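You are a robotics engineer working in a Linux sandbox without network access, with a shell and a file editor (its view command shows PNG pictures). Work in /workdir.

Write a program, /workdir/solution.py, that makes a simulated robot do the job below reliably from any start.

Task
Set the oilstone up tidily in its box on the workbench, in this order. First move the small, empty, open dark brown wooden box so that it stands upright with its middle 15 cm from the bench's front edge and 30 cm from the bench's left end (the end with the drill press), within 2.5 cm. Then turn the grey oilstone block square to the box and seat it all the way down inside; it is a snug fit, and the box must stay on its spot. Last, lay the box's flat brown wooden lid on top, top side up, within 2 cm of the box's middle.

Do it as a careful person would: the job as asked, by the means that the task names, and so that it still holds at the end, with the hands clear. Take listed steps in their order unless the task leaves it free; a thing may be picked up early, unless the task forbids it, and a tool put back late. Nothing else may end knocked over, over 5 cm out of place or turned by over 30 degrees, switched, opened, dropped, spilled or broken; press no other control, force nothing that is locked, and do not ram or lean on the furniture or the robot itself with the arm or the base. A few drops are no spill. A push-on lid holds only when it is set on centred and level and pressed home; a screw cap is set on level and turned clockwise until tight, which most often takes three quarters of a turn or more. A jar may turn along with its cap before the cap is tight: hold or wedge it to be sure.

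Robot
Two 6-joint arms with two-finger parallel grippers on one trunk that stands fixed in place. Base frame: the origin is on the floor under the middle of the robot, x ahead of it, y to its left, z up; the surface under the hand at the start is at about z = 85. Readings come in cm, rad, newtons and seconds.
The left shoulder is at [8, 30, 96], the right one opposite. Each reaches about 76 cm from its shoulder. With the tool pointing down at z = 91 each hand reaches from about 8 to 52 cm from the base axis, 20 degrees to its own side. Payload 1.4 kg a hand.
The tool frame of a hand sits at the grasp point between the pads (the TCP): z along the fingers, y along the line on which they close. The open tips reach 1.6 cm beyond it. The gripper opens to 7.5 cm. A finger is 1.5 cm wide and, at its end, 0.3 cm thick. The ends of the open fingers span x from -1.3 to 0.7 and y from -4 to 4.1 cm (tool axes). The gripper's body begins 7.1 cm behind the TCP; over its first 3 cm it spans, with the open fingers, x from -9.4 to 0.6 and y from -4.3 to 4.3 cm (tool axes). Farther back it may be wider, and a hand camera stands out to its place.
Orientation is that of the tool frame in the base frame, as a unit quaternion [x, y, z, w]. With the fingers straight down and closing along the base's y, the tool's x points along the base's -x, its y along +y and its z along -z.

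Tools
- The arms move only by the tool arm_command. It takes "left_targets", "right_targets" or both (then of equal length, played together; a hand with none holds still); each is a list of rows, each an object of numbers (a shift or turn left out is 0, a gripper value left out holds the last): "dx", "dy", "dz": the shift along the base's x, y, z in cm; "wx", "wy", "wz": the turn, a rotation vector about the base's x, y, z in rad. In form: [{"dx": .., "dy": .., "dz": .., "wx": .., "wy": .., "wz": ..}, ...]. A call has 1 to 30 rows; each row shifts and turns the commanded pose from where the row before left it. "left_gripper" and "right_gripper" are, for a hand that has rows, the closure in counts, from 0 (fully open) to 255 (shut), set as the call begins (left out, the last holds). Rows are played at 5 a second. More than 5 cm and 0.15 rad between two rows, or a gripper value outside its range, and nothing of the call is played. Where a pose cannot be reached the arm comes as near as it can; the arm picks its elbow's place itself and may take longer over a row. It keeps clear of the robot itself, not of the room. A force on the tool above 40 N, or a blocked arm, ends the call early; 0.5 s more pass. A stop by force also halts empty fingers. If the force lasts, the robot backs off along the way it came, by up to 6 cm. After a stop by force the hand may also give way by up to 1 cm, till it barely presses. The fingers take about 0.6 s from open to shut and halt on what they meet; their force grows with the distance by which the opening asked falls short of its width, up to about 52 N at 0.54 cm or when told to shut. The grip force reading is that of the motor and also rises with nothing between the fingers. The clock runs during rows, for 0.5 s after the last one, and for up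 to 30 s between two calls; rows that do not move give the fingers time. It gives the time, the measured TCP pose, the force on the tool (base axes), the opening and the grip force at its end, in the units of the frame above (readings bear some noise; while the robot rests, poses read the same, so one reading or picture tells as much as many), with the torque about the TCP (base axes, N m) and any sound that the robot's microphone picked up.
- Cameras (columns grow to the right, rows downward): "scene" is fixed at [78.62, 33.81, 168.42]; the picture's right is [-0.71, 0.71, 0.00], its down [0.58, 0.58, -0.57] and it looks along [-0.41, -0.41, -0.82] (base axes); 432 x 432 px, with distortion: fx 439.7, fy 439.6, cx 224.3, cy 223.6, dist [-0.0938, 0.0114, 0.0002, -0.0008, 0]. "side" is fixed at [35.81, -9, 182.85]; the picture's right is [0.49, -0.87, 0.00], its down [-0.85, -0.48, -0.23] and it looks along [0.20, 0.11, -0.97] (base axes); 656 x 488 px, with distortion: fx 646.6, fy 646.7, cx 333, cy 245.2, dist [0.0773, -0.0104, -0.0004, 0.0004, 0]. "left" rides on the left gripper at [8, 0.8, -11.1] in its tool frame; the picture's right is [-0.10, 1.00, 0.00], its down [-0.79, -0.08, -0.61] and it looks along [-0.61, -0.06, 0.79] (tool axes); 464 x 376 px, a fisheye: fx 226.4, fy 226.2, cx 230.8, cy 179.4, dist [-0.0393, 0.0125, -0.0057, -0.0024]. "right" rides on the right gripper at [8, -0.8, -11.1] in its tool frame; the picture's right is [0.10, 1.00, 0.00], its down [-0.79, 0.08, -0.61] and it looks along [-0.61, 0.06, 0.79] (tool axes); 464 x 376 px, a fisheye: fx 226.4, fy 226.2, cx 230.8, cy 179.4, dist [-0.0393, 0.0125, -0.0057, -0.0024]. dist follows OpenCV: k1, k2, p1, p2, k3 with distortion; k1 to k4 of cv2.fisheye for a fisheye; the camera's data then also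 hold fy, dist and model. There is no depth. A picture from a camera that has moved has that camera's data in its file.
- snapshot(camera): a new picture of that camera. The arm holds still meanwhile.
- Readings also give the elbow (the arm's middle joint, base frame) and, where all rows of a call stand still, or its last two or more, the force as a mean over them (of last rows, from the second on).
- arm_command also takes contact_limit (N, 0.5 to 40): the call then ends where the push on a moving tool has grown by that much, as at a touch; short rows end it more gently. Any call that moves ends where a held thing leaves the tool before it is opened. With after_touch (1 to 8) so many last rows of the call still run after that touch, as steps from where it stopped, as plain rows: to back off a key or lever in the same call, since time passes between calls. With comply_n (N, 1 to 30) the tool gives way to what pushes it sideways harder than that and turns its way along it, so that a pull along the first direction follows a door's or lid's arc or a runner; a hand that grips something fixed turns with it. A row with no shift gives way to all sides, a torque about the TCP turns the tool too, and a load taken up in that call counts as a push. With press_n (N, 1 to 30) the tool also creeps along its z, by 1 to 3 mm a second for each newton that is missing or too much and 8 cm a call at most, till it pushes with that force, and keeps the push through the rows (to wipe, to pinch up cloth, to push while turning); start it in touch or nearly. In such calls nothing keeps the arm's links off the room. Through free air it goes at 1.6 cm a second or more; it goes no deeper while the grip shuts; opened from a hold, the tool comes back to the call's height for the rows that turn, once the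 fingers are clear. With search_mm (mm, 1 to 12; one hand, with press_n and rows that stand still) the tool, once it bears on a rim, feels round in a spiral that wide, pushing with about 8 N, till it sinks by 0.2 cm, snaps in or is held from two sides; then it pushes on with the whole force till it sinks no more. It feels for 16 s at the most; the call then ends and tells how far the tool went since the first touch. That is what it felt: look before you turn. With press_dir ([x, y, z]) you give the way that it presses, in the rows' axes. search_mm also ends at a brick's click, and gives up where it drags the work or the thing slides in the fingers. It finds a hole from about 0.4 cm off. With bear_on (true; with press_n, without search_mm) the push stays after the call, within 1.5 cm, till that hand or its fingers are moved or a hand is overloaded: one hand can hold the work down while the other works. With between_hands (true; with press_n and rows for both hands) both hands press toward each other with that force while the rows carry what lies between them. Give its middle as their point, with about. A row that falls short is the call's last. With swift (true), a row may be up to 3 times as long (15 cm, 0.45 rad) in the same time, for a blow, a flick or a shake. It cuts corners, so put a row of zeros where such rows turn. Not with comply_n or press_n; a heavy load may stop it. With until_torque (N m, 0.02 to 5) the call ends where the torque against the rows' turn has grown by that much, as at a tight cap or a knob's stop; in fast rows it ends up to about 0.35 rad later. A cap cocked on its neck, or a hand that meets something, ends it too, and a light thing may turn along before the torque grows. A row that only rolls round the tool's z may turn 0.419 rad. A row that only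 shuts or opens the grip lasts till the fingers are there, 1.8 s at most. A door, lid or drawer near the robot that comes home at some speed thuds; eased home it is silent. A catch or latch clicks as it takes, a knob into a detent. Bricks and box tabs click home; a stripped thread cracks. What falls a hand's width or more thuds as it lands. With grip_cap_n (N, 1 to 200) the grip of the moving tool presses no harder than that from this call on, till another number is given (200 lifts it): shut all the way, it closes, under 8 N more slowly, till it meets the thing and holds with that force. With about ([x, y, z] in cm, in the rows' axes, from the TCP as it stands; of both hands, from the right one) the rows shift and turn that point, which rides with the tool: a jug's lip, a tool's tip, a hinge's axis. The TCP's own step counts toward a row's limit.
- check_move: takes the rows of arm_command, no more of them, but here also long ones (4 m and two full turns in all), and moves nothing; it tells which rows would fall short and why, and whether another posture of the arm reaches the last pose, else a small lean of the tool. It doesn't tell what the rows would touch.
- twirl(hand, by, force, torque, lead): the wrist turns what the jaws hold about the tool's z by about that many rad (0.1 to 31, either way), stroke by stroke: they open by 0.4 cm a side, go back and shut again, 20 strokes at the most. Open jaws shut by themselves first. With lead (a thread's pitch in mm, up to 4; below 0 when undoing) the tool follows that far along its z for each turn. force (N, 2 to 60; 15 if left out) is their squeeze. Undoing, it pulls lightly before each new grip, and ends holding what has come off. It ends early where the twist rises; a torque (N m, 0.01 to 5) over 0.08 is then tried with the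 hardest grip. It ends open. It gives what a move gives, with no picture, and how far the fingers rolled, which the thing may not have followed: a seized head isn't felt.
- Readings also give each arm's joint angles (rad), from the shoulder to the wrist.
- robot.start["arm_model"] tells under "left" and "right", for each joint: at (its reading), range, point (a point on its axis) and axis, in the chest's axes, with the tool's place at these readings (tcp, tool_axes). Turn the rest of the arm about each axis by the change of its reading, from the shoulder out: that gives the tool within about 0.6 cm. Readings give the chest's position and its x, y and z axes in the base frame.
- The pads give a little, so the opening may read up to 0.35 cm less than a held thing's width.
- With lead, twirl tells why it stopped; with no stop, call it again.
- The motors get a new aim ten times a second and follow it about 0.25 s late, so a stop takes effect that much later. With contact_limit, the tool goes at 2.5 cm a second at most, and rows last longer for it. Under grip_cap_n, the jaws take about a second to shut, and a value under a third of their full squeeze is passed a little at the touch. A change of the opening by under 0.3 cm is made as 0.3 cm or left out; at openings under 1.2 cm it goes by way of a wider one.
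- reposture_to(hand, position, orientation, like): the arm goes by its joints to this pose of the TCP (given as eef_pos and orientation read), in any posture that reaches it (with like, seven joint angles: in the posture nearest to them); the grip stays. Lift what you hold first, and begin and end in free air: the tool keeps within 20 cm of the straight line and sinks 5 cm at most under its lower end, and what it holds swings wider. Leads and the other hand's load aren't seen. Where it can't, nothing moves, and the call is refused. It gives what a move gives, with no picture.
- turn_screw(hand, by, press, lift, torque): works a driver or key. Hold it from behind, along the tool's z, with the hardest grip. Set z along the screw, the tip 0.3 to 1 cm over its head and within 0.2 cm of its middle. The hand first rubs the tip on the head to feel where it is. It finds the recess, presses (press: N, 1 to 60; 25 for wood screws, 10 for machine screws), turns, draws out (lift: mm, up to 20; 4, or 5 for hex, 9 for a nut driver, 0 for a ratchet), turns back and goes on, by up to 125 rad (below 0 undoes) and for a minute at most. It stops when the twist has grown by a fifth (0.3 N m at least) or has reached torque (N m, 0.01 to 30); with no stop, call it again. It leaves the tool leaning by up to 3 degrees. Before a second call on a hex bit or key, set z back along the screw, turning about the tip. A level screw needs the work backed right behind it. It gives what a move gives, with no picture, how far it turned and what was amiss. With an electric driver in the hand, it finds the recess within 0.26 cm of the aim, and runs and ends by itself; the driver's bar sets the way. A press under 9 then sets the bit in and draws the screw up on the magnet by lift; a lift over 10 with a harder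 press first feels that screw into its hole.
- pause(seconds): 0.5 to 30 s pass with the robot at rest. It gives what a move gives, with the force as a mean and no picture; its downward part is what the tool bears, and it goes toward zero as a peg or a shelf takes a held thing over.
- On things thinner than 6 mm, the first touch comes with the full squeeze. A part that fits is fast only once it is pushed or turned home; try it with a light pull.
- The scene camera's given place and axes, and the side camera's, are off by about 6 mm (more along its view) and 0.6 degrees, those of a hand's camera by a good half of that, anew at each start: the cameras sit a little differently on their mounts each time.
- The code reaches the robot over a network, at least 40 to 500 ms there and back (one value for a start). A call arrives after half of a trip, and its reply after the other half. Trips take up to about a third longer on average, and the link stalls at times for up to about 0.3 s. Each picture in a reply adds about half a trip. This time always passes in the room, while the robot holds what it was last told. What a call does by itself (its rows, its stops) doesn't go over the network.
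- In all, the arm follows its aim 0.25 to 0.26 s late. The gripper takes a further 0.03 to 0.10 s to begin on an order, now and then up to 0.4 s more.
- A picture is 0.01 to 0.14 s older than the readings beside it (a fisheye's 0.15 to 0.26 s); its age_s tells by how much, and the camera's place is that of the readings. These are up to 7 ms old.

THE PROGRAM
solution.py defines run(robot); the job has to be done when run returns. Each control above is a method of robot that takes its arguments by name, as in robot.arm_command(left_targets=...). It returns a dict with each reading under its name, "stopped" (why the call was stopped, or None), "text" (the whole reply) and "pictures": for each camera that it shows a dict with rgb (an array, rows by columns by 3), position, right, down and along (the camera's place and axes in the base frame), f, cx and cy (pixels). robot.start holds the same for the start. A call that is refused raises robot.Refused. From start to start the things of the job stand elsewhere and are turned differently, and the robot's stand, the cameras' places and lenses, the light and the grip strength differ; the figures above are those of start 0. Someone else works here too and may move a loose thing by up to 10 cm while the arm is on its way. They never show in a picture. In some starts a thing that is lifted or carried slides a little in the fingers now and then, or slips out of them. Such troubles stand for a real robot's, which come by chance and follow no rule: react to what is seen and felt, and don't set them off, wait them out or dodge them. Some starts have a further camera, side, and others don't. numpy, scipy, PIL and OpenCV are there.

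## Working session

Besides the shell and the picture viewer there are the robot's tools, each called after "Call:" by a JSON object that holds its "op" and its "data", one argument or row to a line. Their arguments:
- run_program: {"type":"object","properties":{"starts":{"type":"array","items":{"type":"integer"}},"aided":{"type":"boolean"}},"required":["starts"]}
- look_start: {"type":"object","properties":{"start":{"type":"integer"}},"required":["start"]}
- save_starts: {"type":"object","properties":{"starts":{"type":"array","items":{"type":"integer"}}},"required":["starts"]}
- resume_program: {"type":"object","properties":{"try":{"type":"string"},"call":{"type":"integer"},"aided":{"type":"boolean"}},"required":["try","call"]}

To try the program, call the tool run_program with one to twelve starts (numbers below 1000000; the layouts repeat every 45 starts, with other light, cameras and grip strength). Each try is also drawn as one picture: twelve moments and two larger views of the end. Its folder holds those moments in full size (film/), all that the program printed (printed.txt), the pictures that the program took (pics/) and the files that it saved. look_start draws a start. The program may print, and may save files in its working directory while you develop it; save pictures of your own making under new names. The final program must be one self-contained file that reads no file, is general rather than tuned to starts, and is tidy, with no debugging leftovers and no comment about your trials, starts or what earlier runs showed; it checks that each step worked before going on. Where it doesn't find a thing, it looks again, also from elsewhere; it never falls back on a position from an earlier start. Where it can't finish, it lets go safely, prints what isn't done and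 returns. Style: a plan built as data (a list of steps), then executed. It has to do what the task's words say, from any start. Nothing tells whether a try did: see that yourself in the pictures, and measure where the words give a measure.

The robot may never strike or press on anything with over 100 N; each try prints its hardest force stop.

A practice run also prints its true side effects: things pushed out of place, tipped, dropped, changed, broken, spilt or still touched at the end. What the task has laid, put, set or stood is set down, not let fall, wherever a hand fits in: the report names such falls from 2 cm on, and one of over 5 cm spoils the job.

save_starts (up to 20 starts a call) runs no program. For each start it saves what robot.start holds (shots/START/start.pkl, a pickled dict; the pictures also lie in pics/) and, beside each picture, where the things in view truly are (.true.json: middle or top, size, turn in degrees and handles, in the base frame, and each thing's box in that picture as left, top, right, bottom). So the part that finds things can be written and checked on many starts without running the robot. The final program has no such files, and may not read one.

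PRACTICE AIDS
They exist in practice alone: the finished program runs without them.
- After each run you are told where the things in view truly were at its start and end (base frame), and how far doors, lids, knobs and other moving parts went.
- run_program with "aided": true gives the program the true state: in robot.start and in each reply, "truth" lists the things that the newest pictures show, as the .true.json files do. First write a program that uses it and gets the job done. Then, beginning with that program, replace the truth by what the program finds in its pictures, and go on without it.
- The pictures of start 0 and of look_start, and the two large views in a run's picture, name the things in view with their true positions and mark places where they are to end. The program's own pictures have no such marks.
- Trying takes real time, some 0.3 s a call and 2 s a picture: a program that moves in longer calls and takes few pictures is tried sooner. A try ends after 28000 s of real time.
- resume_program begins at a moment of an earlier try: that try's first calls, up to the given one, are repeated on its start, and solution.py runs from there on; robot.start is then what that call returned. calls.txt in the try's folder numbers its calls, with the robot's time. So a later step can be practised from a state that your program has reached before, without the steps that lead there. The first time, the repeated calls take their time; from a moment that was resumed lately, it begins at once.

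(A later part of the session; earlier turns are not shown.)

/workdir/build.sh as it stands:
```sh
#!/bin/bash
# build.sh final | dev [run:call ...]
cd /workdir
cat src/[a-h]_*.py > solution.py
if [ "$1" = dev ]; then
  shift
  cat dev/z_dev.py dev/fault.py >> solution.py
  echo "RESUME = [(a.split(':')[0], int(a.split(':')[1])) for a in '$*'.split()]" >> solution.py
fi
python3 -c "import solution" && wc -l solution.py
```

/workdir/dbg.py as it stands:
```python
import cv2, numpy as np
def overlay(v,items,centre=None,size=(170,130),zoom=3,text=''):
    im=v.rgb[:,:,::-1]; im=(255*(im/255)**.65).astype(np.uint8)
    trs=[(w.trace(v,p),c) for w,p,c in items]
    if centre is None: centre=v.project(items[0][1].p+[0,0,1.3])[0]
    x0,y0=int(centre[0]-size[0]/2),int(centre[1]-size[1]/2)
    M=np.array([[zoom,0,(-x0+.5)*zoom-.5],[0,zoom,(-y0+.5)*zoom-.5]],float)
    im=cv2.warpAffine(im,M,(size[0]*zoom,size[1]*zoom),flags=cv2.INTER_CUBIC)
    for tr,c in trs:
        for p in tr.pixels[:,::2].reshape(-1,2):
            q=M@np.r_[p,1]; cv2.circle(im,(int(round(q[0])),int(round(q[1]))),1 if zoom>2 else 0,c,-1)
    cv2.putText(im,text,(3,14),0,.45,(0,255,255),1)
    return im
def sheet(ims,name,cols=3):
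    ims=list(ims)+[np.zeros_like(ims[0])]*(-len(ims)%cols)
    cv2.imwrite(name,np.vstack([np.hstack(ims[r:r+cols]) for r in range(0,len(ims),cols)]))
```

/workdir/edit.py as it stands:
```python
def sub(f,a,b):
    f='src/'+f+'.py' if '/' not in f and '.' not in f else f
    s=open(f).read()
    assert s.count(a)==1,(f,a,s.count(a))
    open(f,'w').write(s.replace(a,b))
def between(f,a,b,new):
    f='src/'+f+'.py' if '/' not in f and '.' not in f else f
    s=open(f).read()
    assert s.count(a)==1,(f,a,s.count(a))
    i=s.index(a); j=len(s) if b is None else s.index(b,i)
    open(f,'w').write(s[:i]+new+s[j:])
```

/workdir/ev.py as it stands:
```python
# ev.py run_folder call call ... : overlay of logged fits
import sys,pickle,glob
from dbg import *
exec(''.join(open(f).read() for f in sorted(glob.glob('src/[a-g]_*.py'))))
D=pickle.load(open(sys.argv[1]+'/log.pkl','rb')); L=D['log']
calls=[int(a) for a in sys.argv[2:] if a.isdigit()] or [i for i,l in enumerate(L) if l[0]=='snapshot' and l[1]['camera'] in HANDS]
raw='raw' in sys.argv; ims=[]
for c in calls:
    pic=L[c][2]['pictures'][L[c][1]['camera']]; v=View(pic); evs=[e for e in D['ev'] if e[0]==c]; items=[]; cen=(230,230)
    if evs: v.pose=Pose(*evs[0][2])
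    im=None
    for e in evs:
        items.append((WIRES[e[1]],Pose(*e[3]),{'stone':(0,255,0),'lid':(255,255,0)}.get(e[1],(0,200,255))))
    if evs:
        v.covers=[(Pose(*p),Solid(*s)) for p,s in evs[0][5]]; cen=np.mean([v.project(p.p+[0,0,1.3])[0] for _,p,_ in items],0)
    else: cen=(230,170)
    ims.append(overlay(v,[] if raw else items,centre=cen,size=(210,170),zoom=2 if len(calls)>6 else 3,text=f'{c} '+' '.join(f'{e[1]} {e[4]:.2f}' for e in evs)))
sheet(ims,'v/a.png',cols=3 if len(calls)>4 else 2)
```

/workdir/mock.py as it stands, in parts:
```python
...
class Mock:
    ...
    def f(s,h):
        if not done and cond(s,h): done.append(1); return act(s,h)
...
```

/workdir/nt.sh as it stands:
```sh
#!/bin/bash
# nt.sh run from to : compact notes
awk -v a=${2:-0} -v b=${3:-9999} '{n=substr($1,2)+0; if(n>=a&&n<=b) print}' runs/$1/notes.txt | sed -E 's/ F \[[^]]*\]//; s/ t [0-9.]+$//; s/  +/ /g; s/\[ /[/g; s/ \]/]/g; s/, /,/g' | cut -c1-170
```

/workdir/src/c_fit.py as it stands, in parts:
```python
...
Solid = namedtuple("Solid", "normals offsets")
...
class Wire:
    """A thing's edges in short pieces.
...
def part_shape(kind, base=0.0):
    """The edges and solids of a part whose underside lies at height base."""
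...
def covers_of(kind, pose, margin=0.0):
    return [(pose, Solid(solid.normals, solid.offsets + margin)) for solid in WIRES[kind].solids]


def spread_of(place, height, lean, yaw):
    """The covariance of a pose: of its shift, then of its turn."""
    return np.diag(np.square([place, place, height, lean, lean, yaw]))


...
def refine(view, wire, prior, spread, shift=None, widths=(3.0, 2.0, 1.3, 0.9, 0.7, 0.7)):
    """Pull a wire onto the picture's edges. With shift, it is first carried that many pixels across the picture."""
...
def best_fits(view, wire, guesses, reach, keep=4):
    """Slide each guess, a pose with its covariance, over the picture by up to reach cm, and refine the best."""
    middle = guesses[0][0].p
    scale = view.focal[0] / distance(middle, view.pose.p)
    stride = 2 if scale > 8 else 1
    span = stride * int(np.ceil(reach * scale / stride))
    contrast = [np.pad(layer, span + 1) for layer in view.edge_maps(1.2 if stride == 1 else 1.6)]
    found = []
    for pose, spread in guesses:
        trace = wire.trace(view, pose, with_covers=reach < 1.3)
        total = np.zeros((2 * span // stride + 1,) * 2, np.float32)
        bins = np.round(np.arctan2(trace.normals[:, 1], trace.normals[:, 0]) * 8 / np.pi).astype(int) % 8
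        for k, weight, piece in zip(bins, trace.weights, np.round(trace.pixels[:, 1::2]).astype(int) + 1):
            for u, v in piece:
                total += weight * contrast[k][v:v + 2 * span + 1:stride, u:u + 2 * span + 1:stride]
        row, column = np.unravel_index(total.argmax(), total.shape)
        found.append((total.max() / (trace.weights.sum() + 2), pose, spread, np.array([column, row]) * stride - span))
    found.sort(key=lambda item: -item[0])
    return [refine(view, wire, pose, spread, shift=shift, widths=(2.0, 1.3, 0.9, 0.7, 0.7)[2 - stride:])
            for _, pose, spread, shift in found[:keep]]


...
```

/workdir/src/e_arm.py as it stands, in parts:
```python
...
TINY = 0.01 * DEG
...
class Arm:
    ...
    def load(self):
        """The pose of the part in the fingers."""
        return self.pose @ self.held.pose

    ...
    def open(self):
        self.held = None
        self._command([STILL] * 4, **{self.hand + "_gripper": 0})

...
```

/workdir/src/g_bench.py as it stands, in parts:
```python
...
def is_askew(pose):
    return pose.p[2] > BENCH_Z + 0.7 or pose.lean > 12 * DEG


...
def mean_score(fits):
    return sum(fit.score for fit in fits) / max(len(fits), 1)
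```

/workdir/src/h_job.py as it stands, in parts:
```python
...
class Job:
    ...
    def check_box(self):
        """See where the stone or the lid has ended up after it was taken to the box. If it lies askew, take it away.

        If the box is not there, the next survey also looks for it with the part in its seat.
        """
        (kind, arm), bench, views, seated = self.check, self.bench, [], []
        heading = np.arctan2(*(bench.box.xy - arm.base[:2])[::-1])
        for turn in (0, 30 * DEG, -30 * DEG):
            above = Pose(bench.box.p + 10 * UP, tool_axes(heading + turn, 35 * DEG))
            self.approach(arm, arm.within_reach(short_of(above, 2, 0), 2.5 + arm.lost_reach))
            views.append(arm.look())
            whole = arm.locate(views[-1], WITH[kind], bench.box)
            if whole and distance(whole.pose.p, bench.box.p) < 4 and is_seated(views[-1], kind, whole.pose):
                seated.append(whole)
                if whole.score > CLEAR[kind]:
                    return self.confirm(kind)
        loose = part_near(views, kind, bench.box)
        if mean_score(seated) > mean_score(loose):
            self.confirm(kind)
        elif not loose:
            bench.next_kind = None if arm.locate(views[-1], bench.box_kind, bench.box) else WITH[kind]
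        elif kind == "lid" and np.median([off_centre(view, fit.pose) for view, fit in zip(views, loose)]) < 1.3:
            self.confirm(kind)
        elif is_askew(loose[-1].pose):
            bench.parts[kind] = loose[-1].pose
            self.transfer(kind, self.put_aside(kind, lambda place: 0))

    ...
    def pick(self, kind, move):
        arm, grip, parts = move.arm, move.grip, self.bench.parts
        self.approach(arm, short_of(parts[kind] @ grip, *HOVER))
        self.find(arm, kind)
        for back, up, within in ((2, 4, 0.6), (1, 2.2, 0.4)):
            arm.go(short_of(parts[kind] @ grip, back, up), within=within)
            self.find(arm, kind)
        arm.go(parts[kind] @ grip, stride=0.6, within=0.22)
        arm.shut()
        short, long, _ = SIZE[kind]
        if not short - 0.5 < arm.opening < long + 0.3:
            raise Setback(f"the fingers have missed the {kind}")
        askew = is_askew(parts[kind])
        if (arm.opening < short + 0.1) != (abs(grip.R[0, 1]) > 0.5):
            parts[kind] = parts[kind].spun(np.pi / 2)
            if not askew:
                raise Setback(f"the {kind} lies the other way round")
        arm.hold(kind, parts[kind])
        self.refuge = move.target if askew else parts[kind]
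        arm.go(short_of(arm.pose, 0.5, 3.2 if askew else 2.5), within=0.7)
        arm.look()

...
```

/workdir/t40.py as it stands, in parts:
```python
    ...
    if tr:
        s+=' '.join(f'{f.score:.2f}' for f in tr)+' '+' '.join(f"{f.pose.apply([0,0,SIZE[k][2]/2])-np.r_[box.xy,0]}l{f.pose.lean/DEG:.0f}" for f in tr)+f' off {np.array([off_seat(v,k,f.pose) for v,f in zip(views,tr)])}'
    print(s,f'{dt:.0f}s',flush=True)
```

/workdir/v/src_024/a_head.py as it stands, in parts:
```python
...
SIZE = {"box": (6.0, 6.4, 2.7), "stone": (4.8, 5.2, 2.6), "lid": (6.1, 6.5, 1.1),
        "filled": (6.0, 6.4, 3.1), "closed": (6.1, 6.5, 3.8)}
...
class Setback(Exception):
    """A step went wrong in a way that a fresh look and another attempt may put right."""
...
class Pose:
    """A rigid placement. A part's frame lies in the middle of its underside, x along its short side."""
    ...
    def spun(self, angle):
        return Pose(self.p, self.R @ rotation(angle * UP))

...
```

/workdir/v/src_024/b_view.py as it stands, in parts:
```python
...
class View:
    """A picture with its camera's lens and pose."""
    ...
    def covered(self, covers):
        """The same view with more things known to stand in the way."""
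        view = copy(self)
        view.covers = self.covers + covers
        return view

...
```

```bash
cd /workdir && pkill -f mock.py; cat > /tmp/e.py <<'EOF'
from edit import *
sub('h_job','''        if (arm.opening < short + 0.1) != (abs(grip.R[0, 1]) > 0.5):
            parts[kind] = parts[kind].spun(np.pi / 2)
            if not askew:
                raise Setback(f"the {kind} lies the other way round")
''','''        if not askew and (arm.opening < short + 0.1) != (abs(grip.R[0, 1]) > 0.5):
            parts[kind] = parts[kind].spun(np.pi / 2)
            raise Setback(f"the {kind} lies the other way round")
''')
sub('g_bench','''    found = []
    for view in views:
        overhead''','''    views, found = [view.covered(covers_of("box", box)) for view in views], []
    for view in views:
        overhead''')
sub('t40.py',"""+f' off {np.array([off_seat(v,k,f.pose) for v,f in zip(views,tr)])}'""","")
EOF
PYTHONPATH=. python3 /tmp/e.py; ./build.sh dev; export OMP_NUM_THREADS=1; (python3 t40.py 'runs/01*' 'runs/023*' 'runs/024_start1[368]' > v/o1.txt 2>&1 &); python3 t40.py 'runs/024_start19' 'runs/024_start2*' > v/o2.txt 2>&1; sleep 15; cat v/o1.txt v/o2.txt | cut -c1-170
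```

```text
1522 solution.py
011_start4 57 stone true [-4.7 17.5 86.3] t0 |  5s
011_start4 111 stone true [-4.4 17.5 86.3] t0 |  5s
012_start3 54 stone true [-9.  -1.8 86.3] t0 |  5s
023_start13 67 stone true [ 0.1 -0.2 88.9] t32 | 0.65 0.79 0.76 [-0.1  0.2 88.9]l33 [-0.1 -0.2 88.6]l32 [ 0.1 -0.  88.6]l33 6s
023_start13 75 stone true [ 0.1 -0.2 88.9] t32 | 0.72 0.83 0.79 [-0.7  0.3 89.3]l26 [-0.4 -0.1 89.2]l26 [-0.4  0.1 89.2]l26 5s
023_start14 56 stone true [-6.3  1.3 86.3] t0 | 0.78 0.79 0.78 [-4.8  0.4 86.1]l1 [-4.6  0.3 86. ]l2 [-5.   0.6 86.2]l0 5s
023_start16 103 lid true [ -4.3 -26.4  85.5] t0 |  5s
023_start18 245 lid true [  3.4 -45.5  85.5] t0 |  6s
024_start13 121 lid true [-8.3  4.1 85.5] t180 |  6s
024_start16 64 stone true [ 0.2  0.4 88.9] t35 | 0.80 0.76 0.72 [ 0.   0.4 89. ]l35 [ 0.2  0.5 88.9]l35 [-0.1  0.5 88.8]l38 5s
024_start18 64 stone true [ 0.7  0.2 88. ] t36 | 0.75 0.69 0.80 [ 1.   0.5 88. ]l32 [ 1.1  0.2 87.9]l36 [ 1.   0.2 87.8]l34 5s
024_start18 73 stone true [ 0.7  0.2 88. ] t36 | 0.78 0.71 0.78 [ 0.8  0.3 88.3]l37 [ 0.7  0.2 88.4]l37 [ 0.7  0.4 88.1]l36 5s
024_start18 245 stone true [-9.  -6.5 86.3] t0 |  5s
024_start19 61 stone true [ 0.  -2.5 89. ] t0 | 0.76 0.66 0.75 [ 0.1 -2.3 89. ]l1 [ 0.1 -2.2 89. ]l2 [-0.  -2.3 89. ]l1 6s
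024_start19 78 stone true [-2.3 -5.6 86.3] t0 | 0.71 0.71 0.76 [ 0.9 -1.7 86.5]l1 [ 0.8 -1.4 86.5]l1 [ 0.8 -1.6 86.4]l1 6s
024_start19 117 stone true [-11.8  -3.2  86.3] t0 |  5s
024_start19 150 stone true [-8.7  1.  86.3] t0 |  5s
024_start19 219 lid true [-1.2 -1.6 88.5] t13 | 0.68 0.61 0.70 [-1.4 -1.6 88.4]l12 [-1.6 -1.6 88.6]l12 [-1.5 -1.9 88.4]l13 6s
024_start20 68 stone true [ 0.1 -0.1 88.9] t40 | 0.70 0.82 0.81 [ 0.1 -0.1 89. ]l41 [ 0.6  0.  89. ]l38 [ 0.1 -0.1 88.8]l41 5s
024_start20 78 stone true [ 0.1 -0.1 88.9] t40 | 0.79 0.73 0.82 [-0.7 -0.1 88.6]l45 [-0.3  0.1 88.7]l42 [-0.8  0.1 88.6]l45 5s
024_start21 58 stone true [-0.8  0.8 89. ] t0 | 0.75 0.76 0.79 [-0.8  1.  89.1]l0 [-0.7  1.1 89. ]l0 [-0.9  0.8 89. ]l1 6s
024_start21 88 stone true [-0.8  0.7 89. ] t0 | 0.77 0.74 0.77 [-2.2  1.1 87.3]l4 [-1.9  1.4 87.2]l4 [-2.1  1.1 87.3]l4 6s
024_start21 126 stone true [-0.8  0.7 89. ] t0 | 0.59 0.75 0.77 [-2.3  1.1 88.2]l2 [-1.7  1.3 87.7]l1 [-2.   0.9 87.8]l0 6s
024_start21 186 stone true [-1.2  0.5 89. ] t0 | 0.81 0.74 0.73 [-2.8 -2.1 88.9]l2 [-2.8 -1.9 88.8]l2 [-2.9 -2.2 88.9]l2 6s
024_start21 267 stone true [-9.6  3.3 86.3] t0 |  5s
```

```bash
cd /workdir && cat > /tmp/e.py <<'EOF'
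from edit import *
sub('h_job','''        if mean_score(seated) > mean_score(loose):
''','''        askew = bool(loose) and is_askew(loose[-1].pose)
        if mean_score(seated) > askew * mean_score(loose):
''')
sub('h_job','''        elif is_askew(loose[-1].pose):
''','''        elif askew:
''')
EOF
PYTHONPATH=. python3 /tmp/e.py; ./build.sh dev; export OMP_NUM_THREADS=1;  (timeout 500 python3 -u mock.py 0 perch perch2 beside > v/o1.txt 2>&1 &) ; timeout 500 python3 -u mock.py 0 lidlean lidoff plain > v/o2.txt 2>&1; sleep 30; uniq -c v/o1.txt; uniq -c v/o2.txt
```

```text
1523 solution.py
      1 == perch
      1 Setback: the stone has left the fingers
      1 The oilstone is set up in its box.
      1 calls 150
      1 {'box': [-0.2, -0.0, 0.0], 'stone': [-0.2, -0.0, 0.5], 'lid': [-0.3, -0.1, 2.7]}
      1 == perch2
      1 Setback: the stone has left the fingers
      1 The oilstone is set up in its box.
      1 calls 148
      1 {'box': [-0.2, -0.0, 0.0], 'stone': [-0.2, -0.0, 0.5], 'lid': [-0.3, -0.1, 2.7]}
      1 == beside
      1 Setback: the stone has left the fingers
      1 The oilstone is set up in its box.
      1 calls 126
      1 {'box': [-0.2, -0.0, 0.0], 'stone': [-0.2, -0.0, 0.5], 'lid': [-0.3, -0.0, 2.7]}
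      1 == lidlean
      1 Setback: the lid has left the fingers
      1 Setback: the lid is not where it was
      1 Setback: the fingers have missed the lid
      5 Setback: the lid is not where it was
      1 The oilstone is set up in its box.
      1 calls 244
      1 {'box': [-0.2, -0.0, 0.0], 'stone': [-0.2, -0.0, 0.5], 'lid': [-0.3, 0.1, 2.7]}
      1 == lidoff
      1 Setback: the lid has left the fingers
      1 The oilstone is set up in its box.
      1 calls 152
      1 {'box': [-0.2, -0.0, 0.0], 'stone': [-0.2, -0.0, 0.5], 'lid': [-0.3, 0.1, 2.7]}
      1 == plain
      1 The oilstone is set up in its box.
      1 calls 99
      1 {'box': [-0.2, -0.0, 0.0], 'stone': [-0.2, -0.0, 0.5], 'lid': [-0.2, -0.1, 2.7]}
```

```bash
cd /workdir && cp dev/fault_drop.py dev/fault.py && ./build.sh dev
```

```text
1543 solution.py
```

Call:
{"op": "run_program", "data": {
  "starts": [18,19,20,21],
  "aided": true
}}

```text
start 18: the program ran to its end; ended at 748 s after 372 calls; force stops 0; side effects: none; picture: runs/025_start18/film.png
truly, at the start (base frame, cm): oilstone box middle [62.5, -17.7, 86.3], turned 46.0 degrees; workbench left end top [53.0, 11.0, 85.0], turned -90.0 degrees; oilstone middle [57.8, 12.6, 86.3], turned 139.0 degrees; oilstone box top [62.5, -17.7, 85.5], turned 46.0 degrees; oilstone box lid middle [56.6, -38.9, 85.5], turned -150.0 degrees; raw lid casting middle [68.0, -26.5, 85.7], turned -90.0 degrees; lid blank middle [68.0, -36.0, 85.5], turned -90.0 degrees; lid blank middle [69.5, -31.5, 85.5], turned -90.0 degrees; raw lid casting middle [69.5, -22.5, 85.7], turned -90.0 degrees; needle file middle [66.7, -46.5, 85.1], turned -86.0 degrees; mixing cup middle [71.0, -17.5, 87.4], turned -90.0 degrees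; safety goggles middle [75.0, 20.0, 88.7], turned -75.0 degrees; stirring stick middle [75.0, -26.5, 85.1], turned -82.0 degrees; silicone lid mould middle [73.0, -45.0, 86.6], turned -90.0 degrees; kitchen scale tare button middle [69.5, -7.5, 86.9], slid to -0.0 (shut 0.0, open 0.2); part-a resin bottle middle [81.5, -35.0, 90.6], turned -80.0 degrees
truly, at the end (base frame, cm): oilstone box middle [55.1, 3.2, 86.3], turned 4.0 degrees; workbench left end top [53.0, 11.0, 85.0], turned -90.0 degrees; oilstone middle [55.1, 3.2, 86.8], turned -176.0 degrees; oilstone box top [55.1, 3.2, 85.5], turned 4.0 degrees; oilstone box lid middle [59.9, 5.2, 87.2], turned -158.0 degrees
truly, parts that move: kitchen scale tare button slides from 0 (shut) to 2 (open) mm: -0 at the start, -0 to -0 on the way, -0 at the end; drill press switch turns from -24 (shut) to 24 (open) degrees: -24 at the start, -24 to -24 on the way, -24 at the end; drill feed lever turns from 0 (shut) to 80 (open) degrees: -0 at the start, -0 to -0 on the way, -0 at the end; drill quill slides from 0 (shut) to 34 (open) mm: -0 at the start, -0 to -0 on the way, -0 at the end; drill chuck turns from 0 (shut) to 360 (open) degrees: 0 at the start, 0 to 0 on the way, 0 at the end; disc sander switch turns from -24 (shut) to 24 (open) degrees: -24 at the start, -24 to -24 on the way, -24 at the end
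(no side camera)
Setback: the stone has left the fingers
(dropped stone [-1.3 -0.1  5. ] )
Setback: the stone has left the fingers
Setback: the stone has left the fingers
(dropped lid [1.5 1.4 4.4] )
Setback: the lid has left the fingers
Setback: the fingers have missed the lid
Setback: the lid is out of reach
Setback: the lid is out of reach
Setback: the lid is out of reach
Setback: the lid is out of reach
Setback: the lid is out of reach
Setback: the lid is out of reach
Setback: the lid is out of reach
Setback: the lid is out of reach
Setback: the lid is out of reach
Setback: the lid is out of reach
Setback: the lid is out of reach
Setback: the lid is out of reach
Setback: the lid is out of reach
Setback: the lid is out of reach
Setback: the lid is out of reach
Setback: the lid is out of reach
Not done: lay the lid on top
calls 373

start 19: the program ran to its end; ended at 340 s after 217 calls; force stops 0; side effects: none; picture: runs/025_start19/film.png
truly, at the start (base frame, cm): oilstone box middle [61.5, -6.0, 86.3], turned 134.0 degrees; workbench left end top [53.0, 21.0, 85.0], turned -90.0 degrees; oilstone middle [58.3, 33.8, 86.3], turned -176.0 degrees; oilstone box top [61.5, -6.0, 85.5], turned 134.0 degrees; oilstone box lid middle [49.2, -10.6, 85.5], turned 1.0 degrees; needle file middle [66.7, -36.5, 85.1], turned -86.0 degrees; lid blank middle [68.0, -26.0, 85.5], turned -90.0 degrees; lid blank middle [69.5, -21.5, 85.5], turned -90.0 degrees; raw lid casting middle [68.0, -16.5, 85.7], turned -90.0 degrees; safety goggles middle [75.0, 30.0, 88.7], turned -75.0 degrees; silicone lid mould middle [73.0, -35.0, 86.6], turned -90.0 degrees; raw lid casting middle [69.5, -12.5, 85.7], turned -90.0 degrees; stirring stick middle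 [75.0, -16.5, 85.1], turned -82.0 degrees; red marking pen middle [73.7, -47.4, 85.3], turned 136.0 degrees; mixing cup middle [71.0, -7.5, 87.4], turned -90.0 degrees; kitchen scale tare button middle [69.5, 2.5, 86.9], slid to -0.0 (shut 0.0, open 0.2)
truly, at the end (base frame, cm): oilstone box middle [55.1, 13.2, 86.3], turned 147.0 degrees; workbench left end top [53.0, 21.0, 85.0], turned -90.0 degrees; oilstone middle [55.1, 13.1, 86.8], turned 147.0 degrees; oilstone box top [55.1, 13.2, 85.5], turned 147.0 degrees; oilstone box lid middle [54.9, 13.3, 88.5], turned -33.0 degrees
truly, parts that move: kitchen scale tare button slides from 0 (shut) to 2 (open) mm: -0 at the start, -0 to -0 on the way, -0 at the end; drill chuck turns from 0 (shut) to 360 (open) degrees: 0 at the start, 0 to 0 on the way, 0 at the end; drill feed lever turns from 0 (shut) to 80 (open) degrees: -0 at the start, -0 to -0 on the way, -0 at the end; drill quill slides from 0 (shut) to 34 (open) mm: -0 at the start, -0 to -0 on the way, -0 at the end; disc sander switch turns from -24 (shut) to 24 (open) degrees: -24 at the start, -24 to -24 on the way, -24 at the end; drill press switch turns from -24 (shut) to 24 (open) degrees: -24 at the start, -24 to -24 on the way, -24 at the end
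(no side camera)
(dropped stone [ 1.2 -1.6  4.5] )
Setback: the stone has left the fingers
(dropped lid [ 0.  -1.9  4.9] )
Setback: the lid has left the fingers
The oilstone is set up in its box.
calls 218

start 20: the program ran to its end; ended at 439 s after 239 calls; force stops 0; side effects: none; picture: runs/025_start20/film.png
truly, at the start (base frame, cm): oilstone box middle [56.5, -14.4, 86.3], turned 74.0 degrees; workbench left end top [53.0, 11.0, 85.0], turned -90.0 degrees; oilstone middle [49.4, 14.6, 86.3], turned 162.0 degrees; oilstone box top [56.5, -14.4, 85.5], turned 74.0 degrees; oilstone box lid middle [58.6, -35.8, 85.5], turned 100.0 degrees; raw lid casting middle [68.0, -26.5, 85.7], turned -90.0 degrees; lid blank middle [68.0, -36.0, 85.5], turned -90.0 degrees; lid blank middle [69.5, -31.5, 85.5], turned -90.0 degrees; raw lid casting middle [69.5, -22.5, 85.7], turned -90.0 degrees; needle file middle [66.7, -46.5, 85.1], turned -86.0 degrees; mixing cup middle [71.0, -17.5, 87.4], turned -90.0 degrees; safety goggles middle [75.0, 20.0, 88.7], turned -75.0 degrees; stirring stick middle [75.0, -26.5, 85.1], turned -82.0 degrees; silicone lid mould middle [73.0, -45.0, 86.6], turned -90.0 degrees; kitchen scale tare button middle [69.5, -7.5, 86.9], slid to -0.0 (shut 0.0, open 0.2); part-a resin bottle middle [81.5, -35.0, 90.6], turned -80.0 degrees
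truly, at the end (base frame, cm): oilstone box middle [55.2, 3.3, 86.3], turned 142.0 degrees; workbench left end top [53.0, 11.0, 85.0], turned -90.0 degrees; oilstone middle [55.1, 3.4, 86.8], turned 142.0 degrees; oilstone box top [55.2, 3.3, 85.5], turned 142.0 degrees; oilstone box lid middle [55.2, 3.4, 88.2], turned 141.0 degrees
truly, parts that move: kitchen scale tare button slides from 0 (shut) to 2 (open) mm: -0 at the start, -0 to -0 on the way, -0 at the end; drill press switch turns from -24 (shut) to 24 (open) degrees: -24 at the start, -24 to -24 on the way, -24 at the end; drill chuck turns from 0 (shut) to 360 (open) degrees: 0 at the start, 0 to 0 on the way, 0 at the end; drill feed lever turns from 0 (shut) to 80 (open) degrees: -0 at the start, -0 to -0 on the way, -0 at the end; drill quill slides from 0 (shut) to 34 (open) mm: -0 at the start, -0 to -0 on the way, -0 at the end; disc sander switch turns from -24 (shut) to 24 (open) degrees: -24 at the start, -24 to -24 on the way, -24 at the end
Setback: the box is not where it was
(dropped stone [0.8 0.3 4.1] )
Setback: the stone has left the fingers
(dropped lid [-2.   0.9  3.9] )
Setback: the lid has left the fingers
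The oilstone is set up in its box.
calls 240

start 21: the program ran to its end; ended at 510 s after 258 calls; force stops 0; side effects: none; picture: runs/025_start21/film.png
truly, at the start (base frame, cm): oilstone box middle [59.3, -4.2, 86.3], turned 78.0 degrees; workbench left end top [53.0, 16.0, 85.0], turned -90.0 degrees; oilstone middle [55.8, 19.4, 86.3], turned -14.0 degrees; oilstone box top [59.3, -4.2, 85.5], turned 78.0 degrees; oilstone box lid middle [49.6, -9.0, 85.5], turned 163.0 degrees; lid blank middle [68.0, -31.0, 85.5], turned -90.0 degrees; raw lid casting middle [68.0, -21.5, 85.7], turned -90.0 degrees; needle file middle [66.7, -41.5, 85.1], turned -86.0 degrees; lid blank middle [69.5, -26.5, 85.5], turned -90.0 degrees; raw lid casting middle [69.5, -17.5, 85.7], turned -90.0 degrees; safety goggles middle [75.0, 25.0, 88.7], turned -75.0 degrees; silicone lid mould middle [73.0, -40.0, 86.6], turned -90.0 degrees; mixing cup middle [71.0, -12.5, 87.4], turned -90.0 degrees; stirring stick middle [75.0, -21.5, 85.1], turned -82.0 degrees; kitchen scale tare button middle [69.5, -2.5, 86.9], slid to -0.0 (shut 0.0, open 0.2); red marking pen middle [73.7, -52.4, 85.3], turned 136.0 degrees
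truly, at the end (base frame, cm): oilstone box middle [55.0, 8.2, 86.3], turned 150.0 degrees; workbench left end top [53.0, 16.0, 85.0], turned -90.0 degrees; oilstone middle [55.0, 8.3, 86.8], turned -30.0 degrees; oilstone box top [55.0, 8.2, 85.5], turned 150.0 degrees; oilstone box lid middle [54.9, 8.2, 88.2], turned 150.0 degrees
truly, parts that move: kitchen scale tare button slides from 0 (shut) to 2 (open) mm: -0 at the start, -0 to -0 on the way, -0 at the end; drill press switch turns from -24 (shut) to 24 (open) degrees: -24 at the start, -24 to -24 on the way, -24 at the end; drill feed lever turns from 0 (shut) to 80 (open) degrees: -0 at the start, -0 to -0 on the way, -0 at the end; drill chuck turns from 0 (shut) to 360 (open) degrees: 0 at the start, 0 to 0 on the way, 0 at the end; drill quill slides from 0 (shut) to 34 (open) mm: -0 at the start, -0 to -0 on the way, -0 at the end; disc sander switch turns from -24 (shut) to 24 (open) degrees: -24 at the start, -24 to -24 on the way, -24 at the end
(no side camera)
(dropped stone [ 0.7 -0.6  4.5] )
Setback: the stone has left the fingers
Setback: the stone is not where it was
(dropped lid [-1.9 -0.5  3.8] )
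Setback: the lid has left the fingers
Setback: the lid lies the other way round
The oilstone is set up in its box.
calls 259
```

```bash
cd /workdir && grep -e FAULT -e SETBACK -e PICK -e NEAR runs/025_start18/notes.txt | cut -c1-150 | head -20; n=$(grep 'FAULT drop lid' runs/025_start18/notes.txt | sed 's/^\[\([0-9]*\)\].*/\1/'); ./nt.sh 025_start18 $((n+5)) $((n+32)) | grep -v -e miss | cut -c1-150
```

```text
[7] PICK box right cost 5.0 tilt 45 twist 34 slack 6.1 -> twist 34 slack 4.7 lost 0.0 [54.97  3.11 85.  ] y0.0 l0.0
[35] PICK stone left cost 5.2 tilt 50 twist 24 slack 12.0 -> twist 29 slack 4.6 lost 0.0 [55.12  3.9  88.39] y-179.1 l11.3
[49] SETBACK the stone has left the fingers
[60] NEAR stone None cpu 5.0
[63] PICK stone left cost 5.0 tilt 50 twist 15 slack 15.0 -> twist 28 slack 4.7 lost 0.1 [55.1   3.98 88.39] y-179.4 l11.3
[80] FAULT drop stone [-1.3  -0.13  4.99] y0.1 l12.3
[81] SETBACK the stone has left the fingers
[93] NEAR stone [56.08  4.99 86.68] y4.5 l33.4 mid [55.37  4.92 87.77] sc [0.7  0.67 0.63] cpu 5.6
[93] PICK stone right cost 4.4 tilt 58 twist 31 slack 7.8 -> twist 5 slack 10.2 lost 1.1 [46.3  -8.77 85.  ] y22.5 l0.0
[105] SETBACK the stone has left the fingers
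[116] NEAR stone [56.84  3.52 87.09] y4.5 l37.0 mid [56.06  3.46 88.13] sc [0.69 0.7  0.75] cpu 5.6
[116] PICK stone right cost 1.0 tilt 62 twist 29 slack 9.3 -> twist 2 slack 4.8 lost 0.4 [52.8  -8.86 85.  ] y22.5 l0.0
[145] PICK stone right cost 6.4 tilt 25 twist 2 slack 6.0 -> twist 44 slack 11.9 lost 1.2 [ 46.22 -14.77  85.  ] y-22.5 l0.0
[178] NEAR stone None cpu 5.4
[180] PICK stone left cost 5.5 tilt 50 twist 27 slack 6.9 -> twist 31 slack 4.2 lost 0.0 [54.93  3.42 88.39] y2.5 l11.3
[221] PICK lid right cost 2.7 tilt 45 twist 40 slack 11.6 -> twist 31 slack 4.5 lost 0.4 [55.23  3.26 87.7 ] y3.4 l0.0
[242] FAULT drop lid [1.45 1.45 4.42] y-0.9 l0.3
[243] SETBACK the lid has left the fingers
[253] NEAR lid [57.06  6.31 87.36] y95.9 l28.9 mid [57.24  6.5  87.85] sc [0.71 0.7  0.65] cpu 5.7
[253] PICK lid left cost 4.3 tilt 29 twist 35 slack 4.8 -> twist 1 slack 13.0 lost 0.0 [46.3  -8.77 85.  ] y45.0 l0.0
[247] cmd r [-2.5 -0.13 3.5] [0. 0. 0.] -> [53.39,4.46,97.64] op 7.48 
[248] cmd r [-0.38 -3.03 -2.96] [-2.5 9.6 31.1] -> [53.05,1.42,95.61] op 7.48 
[249] snap right box:[55.1,3.2,86.3],4,t0 stone:[55.1,3.2,86.8],-176,t0 lid:[57.9,6.9,87.5],-178,t27
[249] SEATED lid False whole 0.52 part 0.51 [-0.25 0.31 2.91] y-1.7 l3.2 far 3.4 tint [-0.32 -0.72 -0.25]
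[250] cmd r [-0.98 -1.68 -0.9] [-0.6 -0.6 30.4] -> [52.33,-0.34,95.39] op 7.48 
[251] snap right box:[55.1,3.2,86.3],4,t0 stone:[55.1,3.2,86.8],-176,t0 lid:[57.9,6.9,87.5],-178,t27
[251] SEATED lid False whole 0.61 part 0.47 [0.26 0.46 2.39] y0.5 l1.3 far 0.6 tint [-0.24 -0.65 -0.22]
[252] cmd r [-1.27 1.61 -0.7] [-0.8 2.2 -60.] -> [51.0,1.3,95.12] op 7.48 
[253] snap right box:[55.1,3.2,86.3],4,t0 stone:[55.1,3.2,86.8],-176,t0 lid:[57.9,6.9,87.5],-178,t27
[253] SEATED lid False whole 0.69 part 0.61 [0.03 0. 2.68] y-0.4 l0.1 far 2.7 tint [-0.19 -0.67 -0.24]
[253] NEAR lid [57.06 6.31 87.36] y95.9 l28.9 mid [57.24 6.5 87.85] sc [0.71 0.7 0.65] cpu 5.7
[253] OFFC inf walls 0.69
[253] OFFC inf walls 0.72
[253] OFFC inf walls 0.64
[253] PICK lid left cost 4.3 tilt 29 twist 35 slack 4.8 -> twist 1 slack 13.0 lost 0.0 [46.3 -8.77 85.] y45.0 l0.0
[254] cmd r [-30.02 -34.26 4.93] [-2.4 34.9 -3.7] -> [21.3,-33.11,100.0] op 7.48 
[255] cmd l [29.64 -27.12 -2.66] [-16.5 -22.6 12.4] -> [51.9,6.01,98.98] op 7.5 
[256] cmd l [-0.99 0.17 -0.91] [0.2 0.7 -0.2] -> [50.88,6.43,97.82] op 7.5 
[257] snap left box:[55.1,3.2,86.3],4,t0 stone:[55.1,3.2,86.8],-176,t0 lid:[57.9,6.9,87.5],-178,t27
[257] SIGHT left lid sc 0.63 d [-0.26 0.07 1.02] rot [-1. 0.6 -1.2] off [0.1 -0.19 -1.13] slant [0.6 -1. 0.2]
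[258] cmd l [1.89 0.4 -2.57] [-0.9 0.9 -1.2] -> [52.94,6.81,95.43] op 7.5 
[259] snap left box:[55.1,3.2,86.3],4,t0 stone:[55.1,3.2,86.8],-176,t0 lid:[57.9,6.9,87.5],-178,t27
[259] SIGHT left lid sc 0.62 d [0.11 0.29 -0.2] rot [-0.2 -0.1 -0.3] off [-0.02 -0.5 -0.93] slant [0.8 -1.1 0.1]
[260] cmd l [0.94 0.48 -2.27] [-0.2 0.7 -0.6] -> [53.59,7.25,92.64] op 7.5 
[261] cmd l [0.28 0.03 0.53] [-0.4 -1. 0.1] -> [54.05,7.28,93.24] op 7.5 
[262] snap left box:[55.1,3.2,86.3],4,t0 stone:[55.1,3.2,86.8],-176,t0 lid:[57.9,6.9,87.5],-178,t27
[262] SIGHT left lid sc 0.60 d [-0.02 0.02 -0.13] rot [-0.4 -0.6 -0.5] off [0.03 -0.52 -0.78] slant [0.9 -0.8 -0.]
[263] cmd l [0.75 0.22 -2.38] [-0. 0.1 -0.4] -> [55.0,7.48,91.04] op 7.5 
[264] cmd l [-0.19 -0. -0.23] [0.2 0.6 -0.1] -> [54.74,7.55,90.7] op 7.5 
[265] cmd l [0. 0. 0.] [0. 0. 0.] 255 -> [54.7,7.53,90.41] op 0.0 
[266] cmd l [0.19 -0.12 0.54] [-0.1 -0.7 0.1] -> [54.76,7.52,90.6] op 0.0 
[267] cmd l [0. 0. 0.] [0. 0. 0.] 0 -> [54.75,7.49,90.62] op 7.5 
[268] cmd l [-0.5 -0.06 3.] [-0. -0. 0.] -> [54.54,7.42,93.47] op 7.5 
[269] cmd l [-2.48 -0.33 3.5] [-0. -0. 0.] -> [52.09,7.07,97.32] op 7.5 
[270] cmd l [-31.09 25.94 2.68] [17.9 22.9 -11.3] -> [21.49,32.9,100.85] op 7.5 
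[271] cmd r [31.44 34.7 -5.] [10.3 -34. 32.9] -> [53.19,1.49,95.43] op 7.48 
[272] snap right box:[55.1,3.2,86.3],4,t0 stone:[55.1,3.2,86.8],-176,t0 lid:[59.9,5.2,87.2],-158,t34
[272] SEATED lid False whole 0.53 part 0.59 [0.74 0.4 2.45] y0.5 l6.5 far 2.8 tint [-0.3 -0.71 -0.25]
[273] cmd r [-1.38 -1.61 -0.41] [-0.4 -0.3 30.3] -> [51.83,-0.19,95.15] op 7.48 
[274] snap right box:[55.1,3.2,86.3],4,t0 stone:[55.1,3.2,86.8],-176,t0 lid:[59.9,5.2,87.2],-158,t34
[274] SEATED lid False whole 0.56 part 0.58 [0.1 0.27 2.54] y-1.5 l0.8 far 2.3 tint [-0.12 -0.64 -0.23]
```

```bash
cd /workdir && cat > t44.py <<'EOF'
import pickle,glob,numpy as np
for d in sorted(glob.glob('runs/0*_start*')):
    try: L=pickle.load(open(d+'/log.pkl','rb'))['log']
    except Exception: continue
    grip={}
    for i,(n,k,r) in enumerate(L):
        if n!='arm_command': continue
        h='left' if 'left_targets' in k else 'right'; g=k.get(h+'_gripper'); p=np.array(r[h+'_eef_pos'])
        if g==255: grip[h]=dict(t=r['clock'],p=p,path=0,op=r[h+'_opening'],i=i) if r[h+'_opening']>4 else None
        elif g==0: grip[h]=None
        elif grip.get(h):
            G=grip[h]; G['path']+=np.linalg.norm(p-G['p']); G['p']=p
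            if r[h+'_opening']<4:
                print(d[5:],i,f"width {G['op']:.1f} after {r['clock']-G['t']:.0f}s {i-G['i']} calls path {G['path']:.0f} at {p.round(0)}",(r['stopped'] or '')[:40]); grip[h]=None
EOF
python3 t44.py; ./nt.sh 025_start18 99 106 | grep -v miss | cut -c1-150
```

```text
007_start1 23 width 5.9 after 9s 6 calls path 20 at [54. -1. 92.] stopped in row 4 (right hand): the held 
007_start3 19 width 5.9 after 7s 5 calls path 11 at [60. -1. 91.] stopped in row 7 (left hand): the held t
010_start8 47 width 4.8 after 8s 5 calls path 16 at [60. 14. 91.] stopped in row 7 (left hand): the held t
011_start4 51 width 5.1 after 8s 4 calls path 10 at [55. 25. 91.] stopped in row 13 (left hand): the held 
012_start1 21 width 5.9 after 5s 3 calls path 8 at [61. -9. 91.] stopped in row 8 (right hand): the held 
012_start1 40 width 6.3 after 4s 3 calls path 8 at [59. -0. 91.] stopped in row 8 (left hand): the held t
012_start3 48 width 4.8 after 6s 4 calls path 7 at [51. 11. 91.] stopped in row 7 (left hand): the held t
017_start3 48 width 4.8 after 6s 4 calls path 7 at [51. 11. 91.] stopped in row 7 (left hand): the held t
018_start1 21 width 5.9 after 5s 3 calls path 8 at [61. -9. 91.] stopped in row 8 (right hand): the held 
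018_start1 40 width 6.3 after 4s 3 calls path 8 at [59. -0. 91.] stopped in row 8 (left hand): the held t
020_start3 48 width 4.8 after 6s 4 calls path 7 at [51. 11. 91.] stopped in row 7 (left hand): the held t
021_start1 21 width 5.9 after 5s 3 calls path 8 at [61. -9. 91.] stopped in row 8 (right hand): the held 
021_start1 40 width 6.3 after 4s 3 calls path 8 at [59. -0. 91.] stopped in row 8 (left hand): the held t
025_start18 49 width 5.2 after 9s 5 calls path 7 at [55. 11. 92.] stopped in row 11 (left hand): the held 
025_start18 105 width 5.2 after 5s 2 calls path 5 at [56.  5. 94.] stopped in row 5 (right hand): the held 
[99] cmd r [1.04 -0.42 -2.18] [-0.7 0.6 -0.7] -> [54.99,4.67,92.34] op 7.5 
[100] cmd r [-0.18 -0.3 -0.48] [-0.7 0.6 -0.1] -> [55.01,4.41,91.97] op 7.5 
[101] snap right box:[55.0,4.4,86.3],4,t0 stone:[55.5,4.6,87.9],-176,t35 lid:[56.6,-38.9,85.5],-150,t0
[101] SIGHT right stone sc 0.65 d [-0.01 -0.04 0.01] rot [0.1 -0.1 0.6] off [-0.64 0.51 0.1] slant [0.6 -0.5 0.3]
[102] cmd r [0.78 -0.01 -2.24] [-0.1 0.2 0.6] -> [55.74,4.3,89.64] op 7.5 
[103] cmd r [0. 0. 0.] [0. 0. 0.] 255 -> [55.81,4.31,89.5] op 5.17 
[104] cmd r [-0.5 -0.03 3.2] [0. -0. -0.] -> [54.9,4.0,91.25] op 5.17 
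[105] cmd r [0.41 0.28 1.45] [1.5 -1.9 -0.3] -> [55.78,4.54,94.11] op 0.0 stopped in row 5 (right hand): the held thing left the tool; the commanded p
[105] SETBACK the stone has left the fingers
[106] cmd r [0.07 0.33 0.73] [1. -0.6 0.3] -> [55.83,4.68,94.21] op 0.0 
```

```bash
cd /workdir && grep -e 'SIGHT.* lid' -e 'SEATED lid' runs/024_start13/notes.txt | cut -c1-60 | tail -5; python3 ev.py runs/024_start13 raw $(grep -e 'SIGHT.* lid' -e 'SEATED lid' runs/024_start13/notes.txt | sed 's/^\[\([0-9]*\)\].*/\1/' | tail -4)
```

```text
[125] SEATED lid False whole 0.51 part 0.42 [ 0.03 -0.06  2.
[129] SIGHT left lid sc 0.76 d [-0.59 -1.69 -0.12] rot [0.4 
[131] SIGHT left lid sc 0.76 d [-0.56  0.16  0.2 ] rot [ 0.2
[134] SIGHT left lid sc 0.72 d [0.06 0.23 0.08] rot [-0.2  0
[155] SEATED lid True whole 0.70 part 0.65 [-0.3  -0.01  2.6
```

View /workdir/v/a.png

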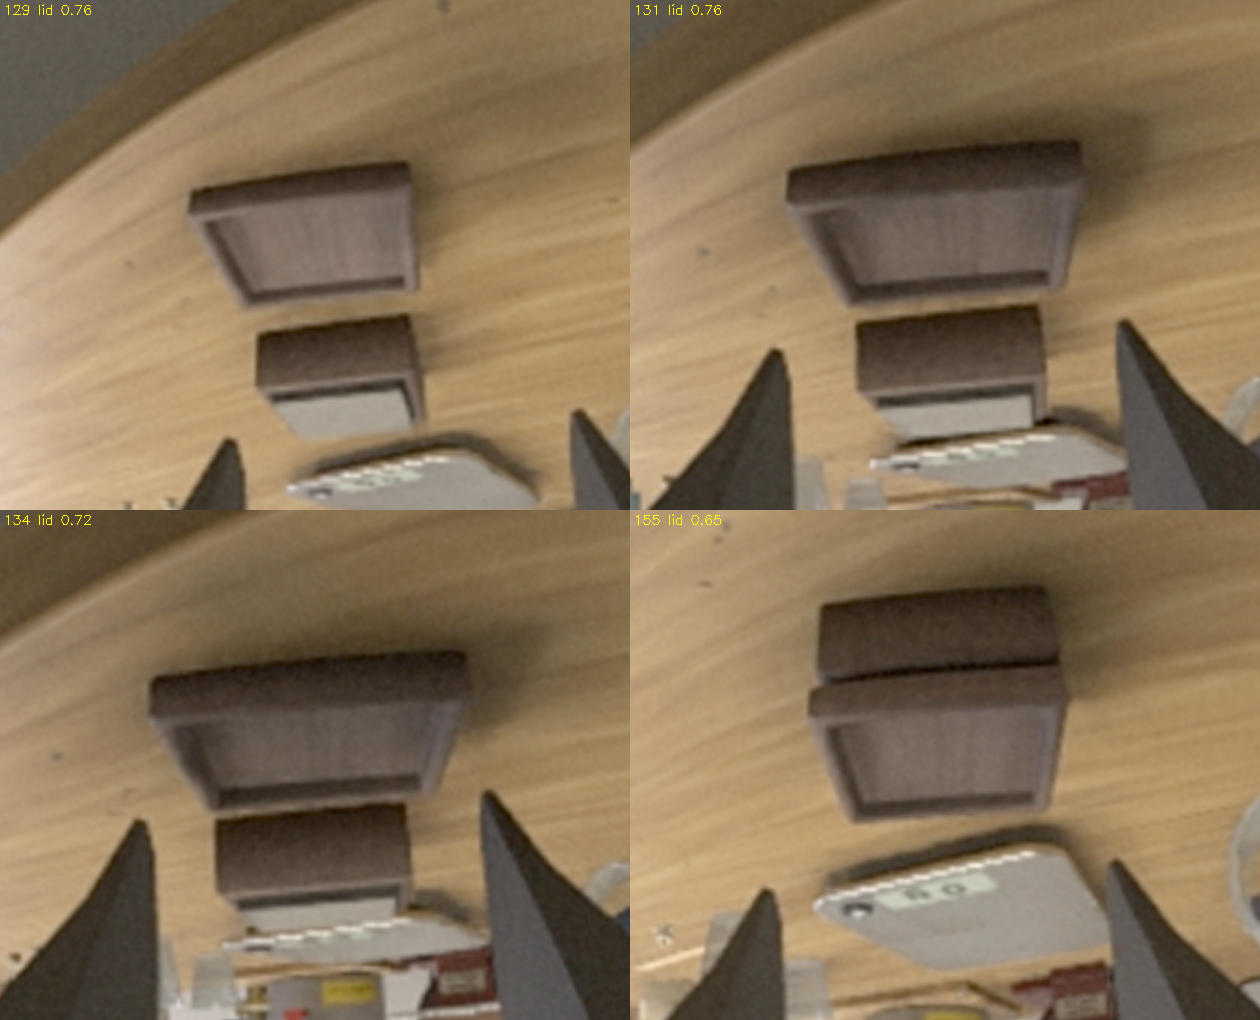

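```bash
cd /workdir && cat > t45.py <<'EOF'
import pickle,glob,sys
exec(''.join(open(f).read() for f in sorted(glob.glob('src/[a-g]_*.py'))))
e,s=part_shape('box'); dz=np.array([0,0,SIZE['lid'][2]-SIZE['box'][2]])
W=Wire([(np.add(a,dz),np.add(b,dz),*r) for a,b,*r in e if r[-1]=='inner'],[])
out=[]
for d in sorted(glob.glob('runs/01[12]_*')+glob.glob('runs/02[345]_*')):
    D=pickle.load(open(d+'/log.pkl','rb')); L=D['log']; sc=[]
    for i,kind,vp,fp,score,cov in D['ev']:
        if kind!='lid' or score<.5 or L[i][0]!='snapshot' or L[i][2].get('left_opening',7.5)<7 or L[i][2].get('right_opening',7.5)<7 or fp[0][2]>88.5: continue
        v=View(L[i][2]['pictures'][L[i][1]['camera']]); v.pose=Pose(*vp); v.covers=[(Pose(*p),Solid(*s)) for p,s in cov]
        sc.append(refine(v,W,Pose(*fp),spread_of(.05,.05,TINY,TINY),widths=(1.3,.9)).score)
    print(d[5:],np.round(sc,2))
EOF
OMP_NUM_THREADS=1 python3 t45.py
```

```text
011_start11 [0.08 0.19 0.17 0.17 0.16 0.1 ]
011_start15 [0.14 0.16 0.17 0.34 0.33 0.25]
011_start17 [0.13 0.17 0.18 0.2  0.04]
011_start24 [0.08 0.16 0.19 0.2  0.12 0.16]
011_start4 [0.22 0.23 0.22 0.36 0.29 0.2 ]
011_start9 [0.1  0.16 0.18 0.19]
012_start0 [0.19 0.22 0.25 0.28 0.27 0.19]
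012_start1 [0.03 0.13 0.16 0.2  0.16 0.05 0.09 0.15 0.18 0.16]
012_start2 [0.12 0.2  0.21 0.21 0.26 0.11]
012_start3 [0.04 0.06 0.12 0.17 0.19 0.03 0.1  0.14 0.18 0.02]
012_start5 [0.14 0.2  0.2  0.3  0.19]
012_start6 [0.14 0.2  0.26 0.28 0.15]
012_start7 [0.16 0.23 0.26 0.21 0.2 ]
012_start8 [0.12 0.18 0.18 0.34 0.1 ]
023_start10 [0.13 0.16 0.17 0.34 0.01]
023_start12 [0.1  0.16 0.17 0.16 0.22 0.37]
023_start13 []
023_start14 [0.03 0.05 0.15 0.17 0.2  0.01]
023_start16 [0.09 0.17 0.19 0.23 0.16 0.34 0.2  0.23 0.08 0.16 0.18 0.19 0.21 0.18
 0.16]
023_start18 [0.09 0.14 0.15 0.23 0.19 0.08]
024_start13 [0.02 0.13 0.18 0.18 0.2  0.03 0.14 0.18 0.21 0.65 0.44 0.23 0.26 0.24
 0.29 0.34]
024_start16 [0.07 0.15 0.2  0.14 0.05]
024_start18 [0.08 0.16 0.18 0.24]
024_start19 [0.12 0.15 0.17 0.19 0.   0.   0.   0.02 0.01]
024_start20 []
024_start21 [0.05 0.16 0.17 0.21 0.1 ]
025_start18 [0.11 0.16 0.18 0.24 0.28 0.23 0.19 0.19 0.2  0.14 0.25 0.22 0.23 0.21
 0.2  0.23 0.22 0.19 0.13 0.15 0.2  0.08 0.22 0.2  0.23 0.18 0.23 0.15
 0.2  0.24 0.14 0.2  0.1  0.23 0.21 0.12 0.16 0.19 0.24 0.19 0.2  0.22
 0.16 0.21 0.14 0.27 0.23 0.14 0.28 0.19 0.36 0.25 0.23 0.21 0.25 0.21]
025_start19 [0.13 0.14 0.17 0.21 0.   0.19 0.   0.01 0.01 0.02 0.01 0.   0.01 0.03
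 0.  ]
025_start20 [0.04 0.15 0.19 0.2  0.18 0.39 0.12 0.19 0.2  0.13 0.17 0.21 0.34 0.2
 0.08]
025_start21 [0.05 0.16 0.18 0.2  0.08 0.46 0.2  0.1  0.08 0.02 0.02 0.01 0.41 0.21
 0.02 0.04 0.02 0.18 0.03 0.04 0.01]
```

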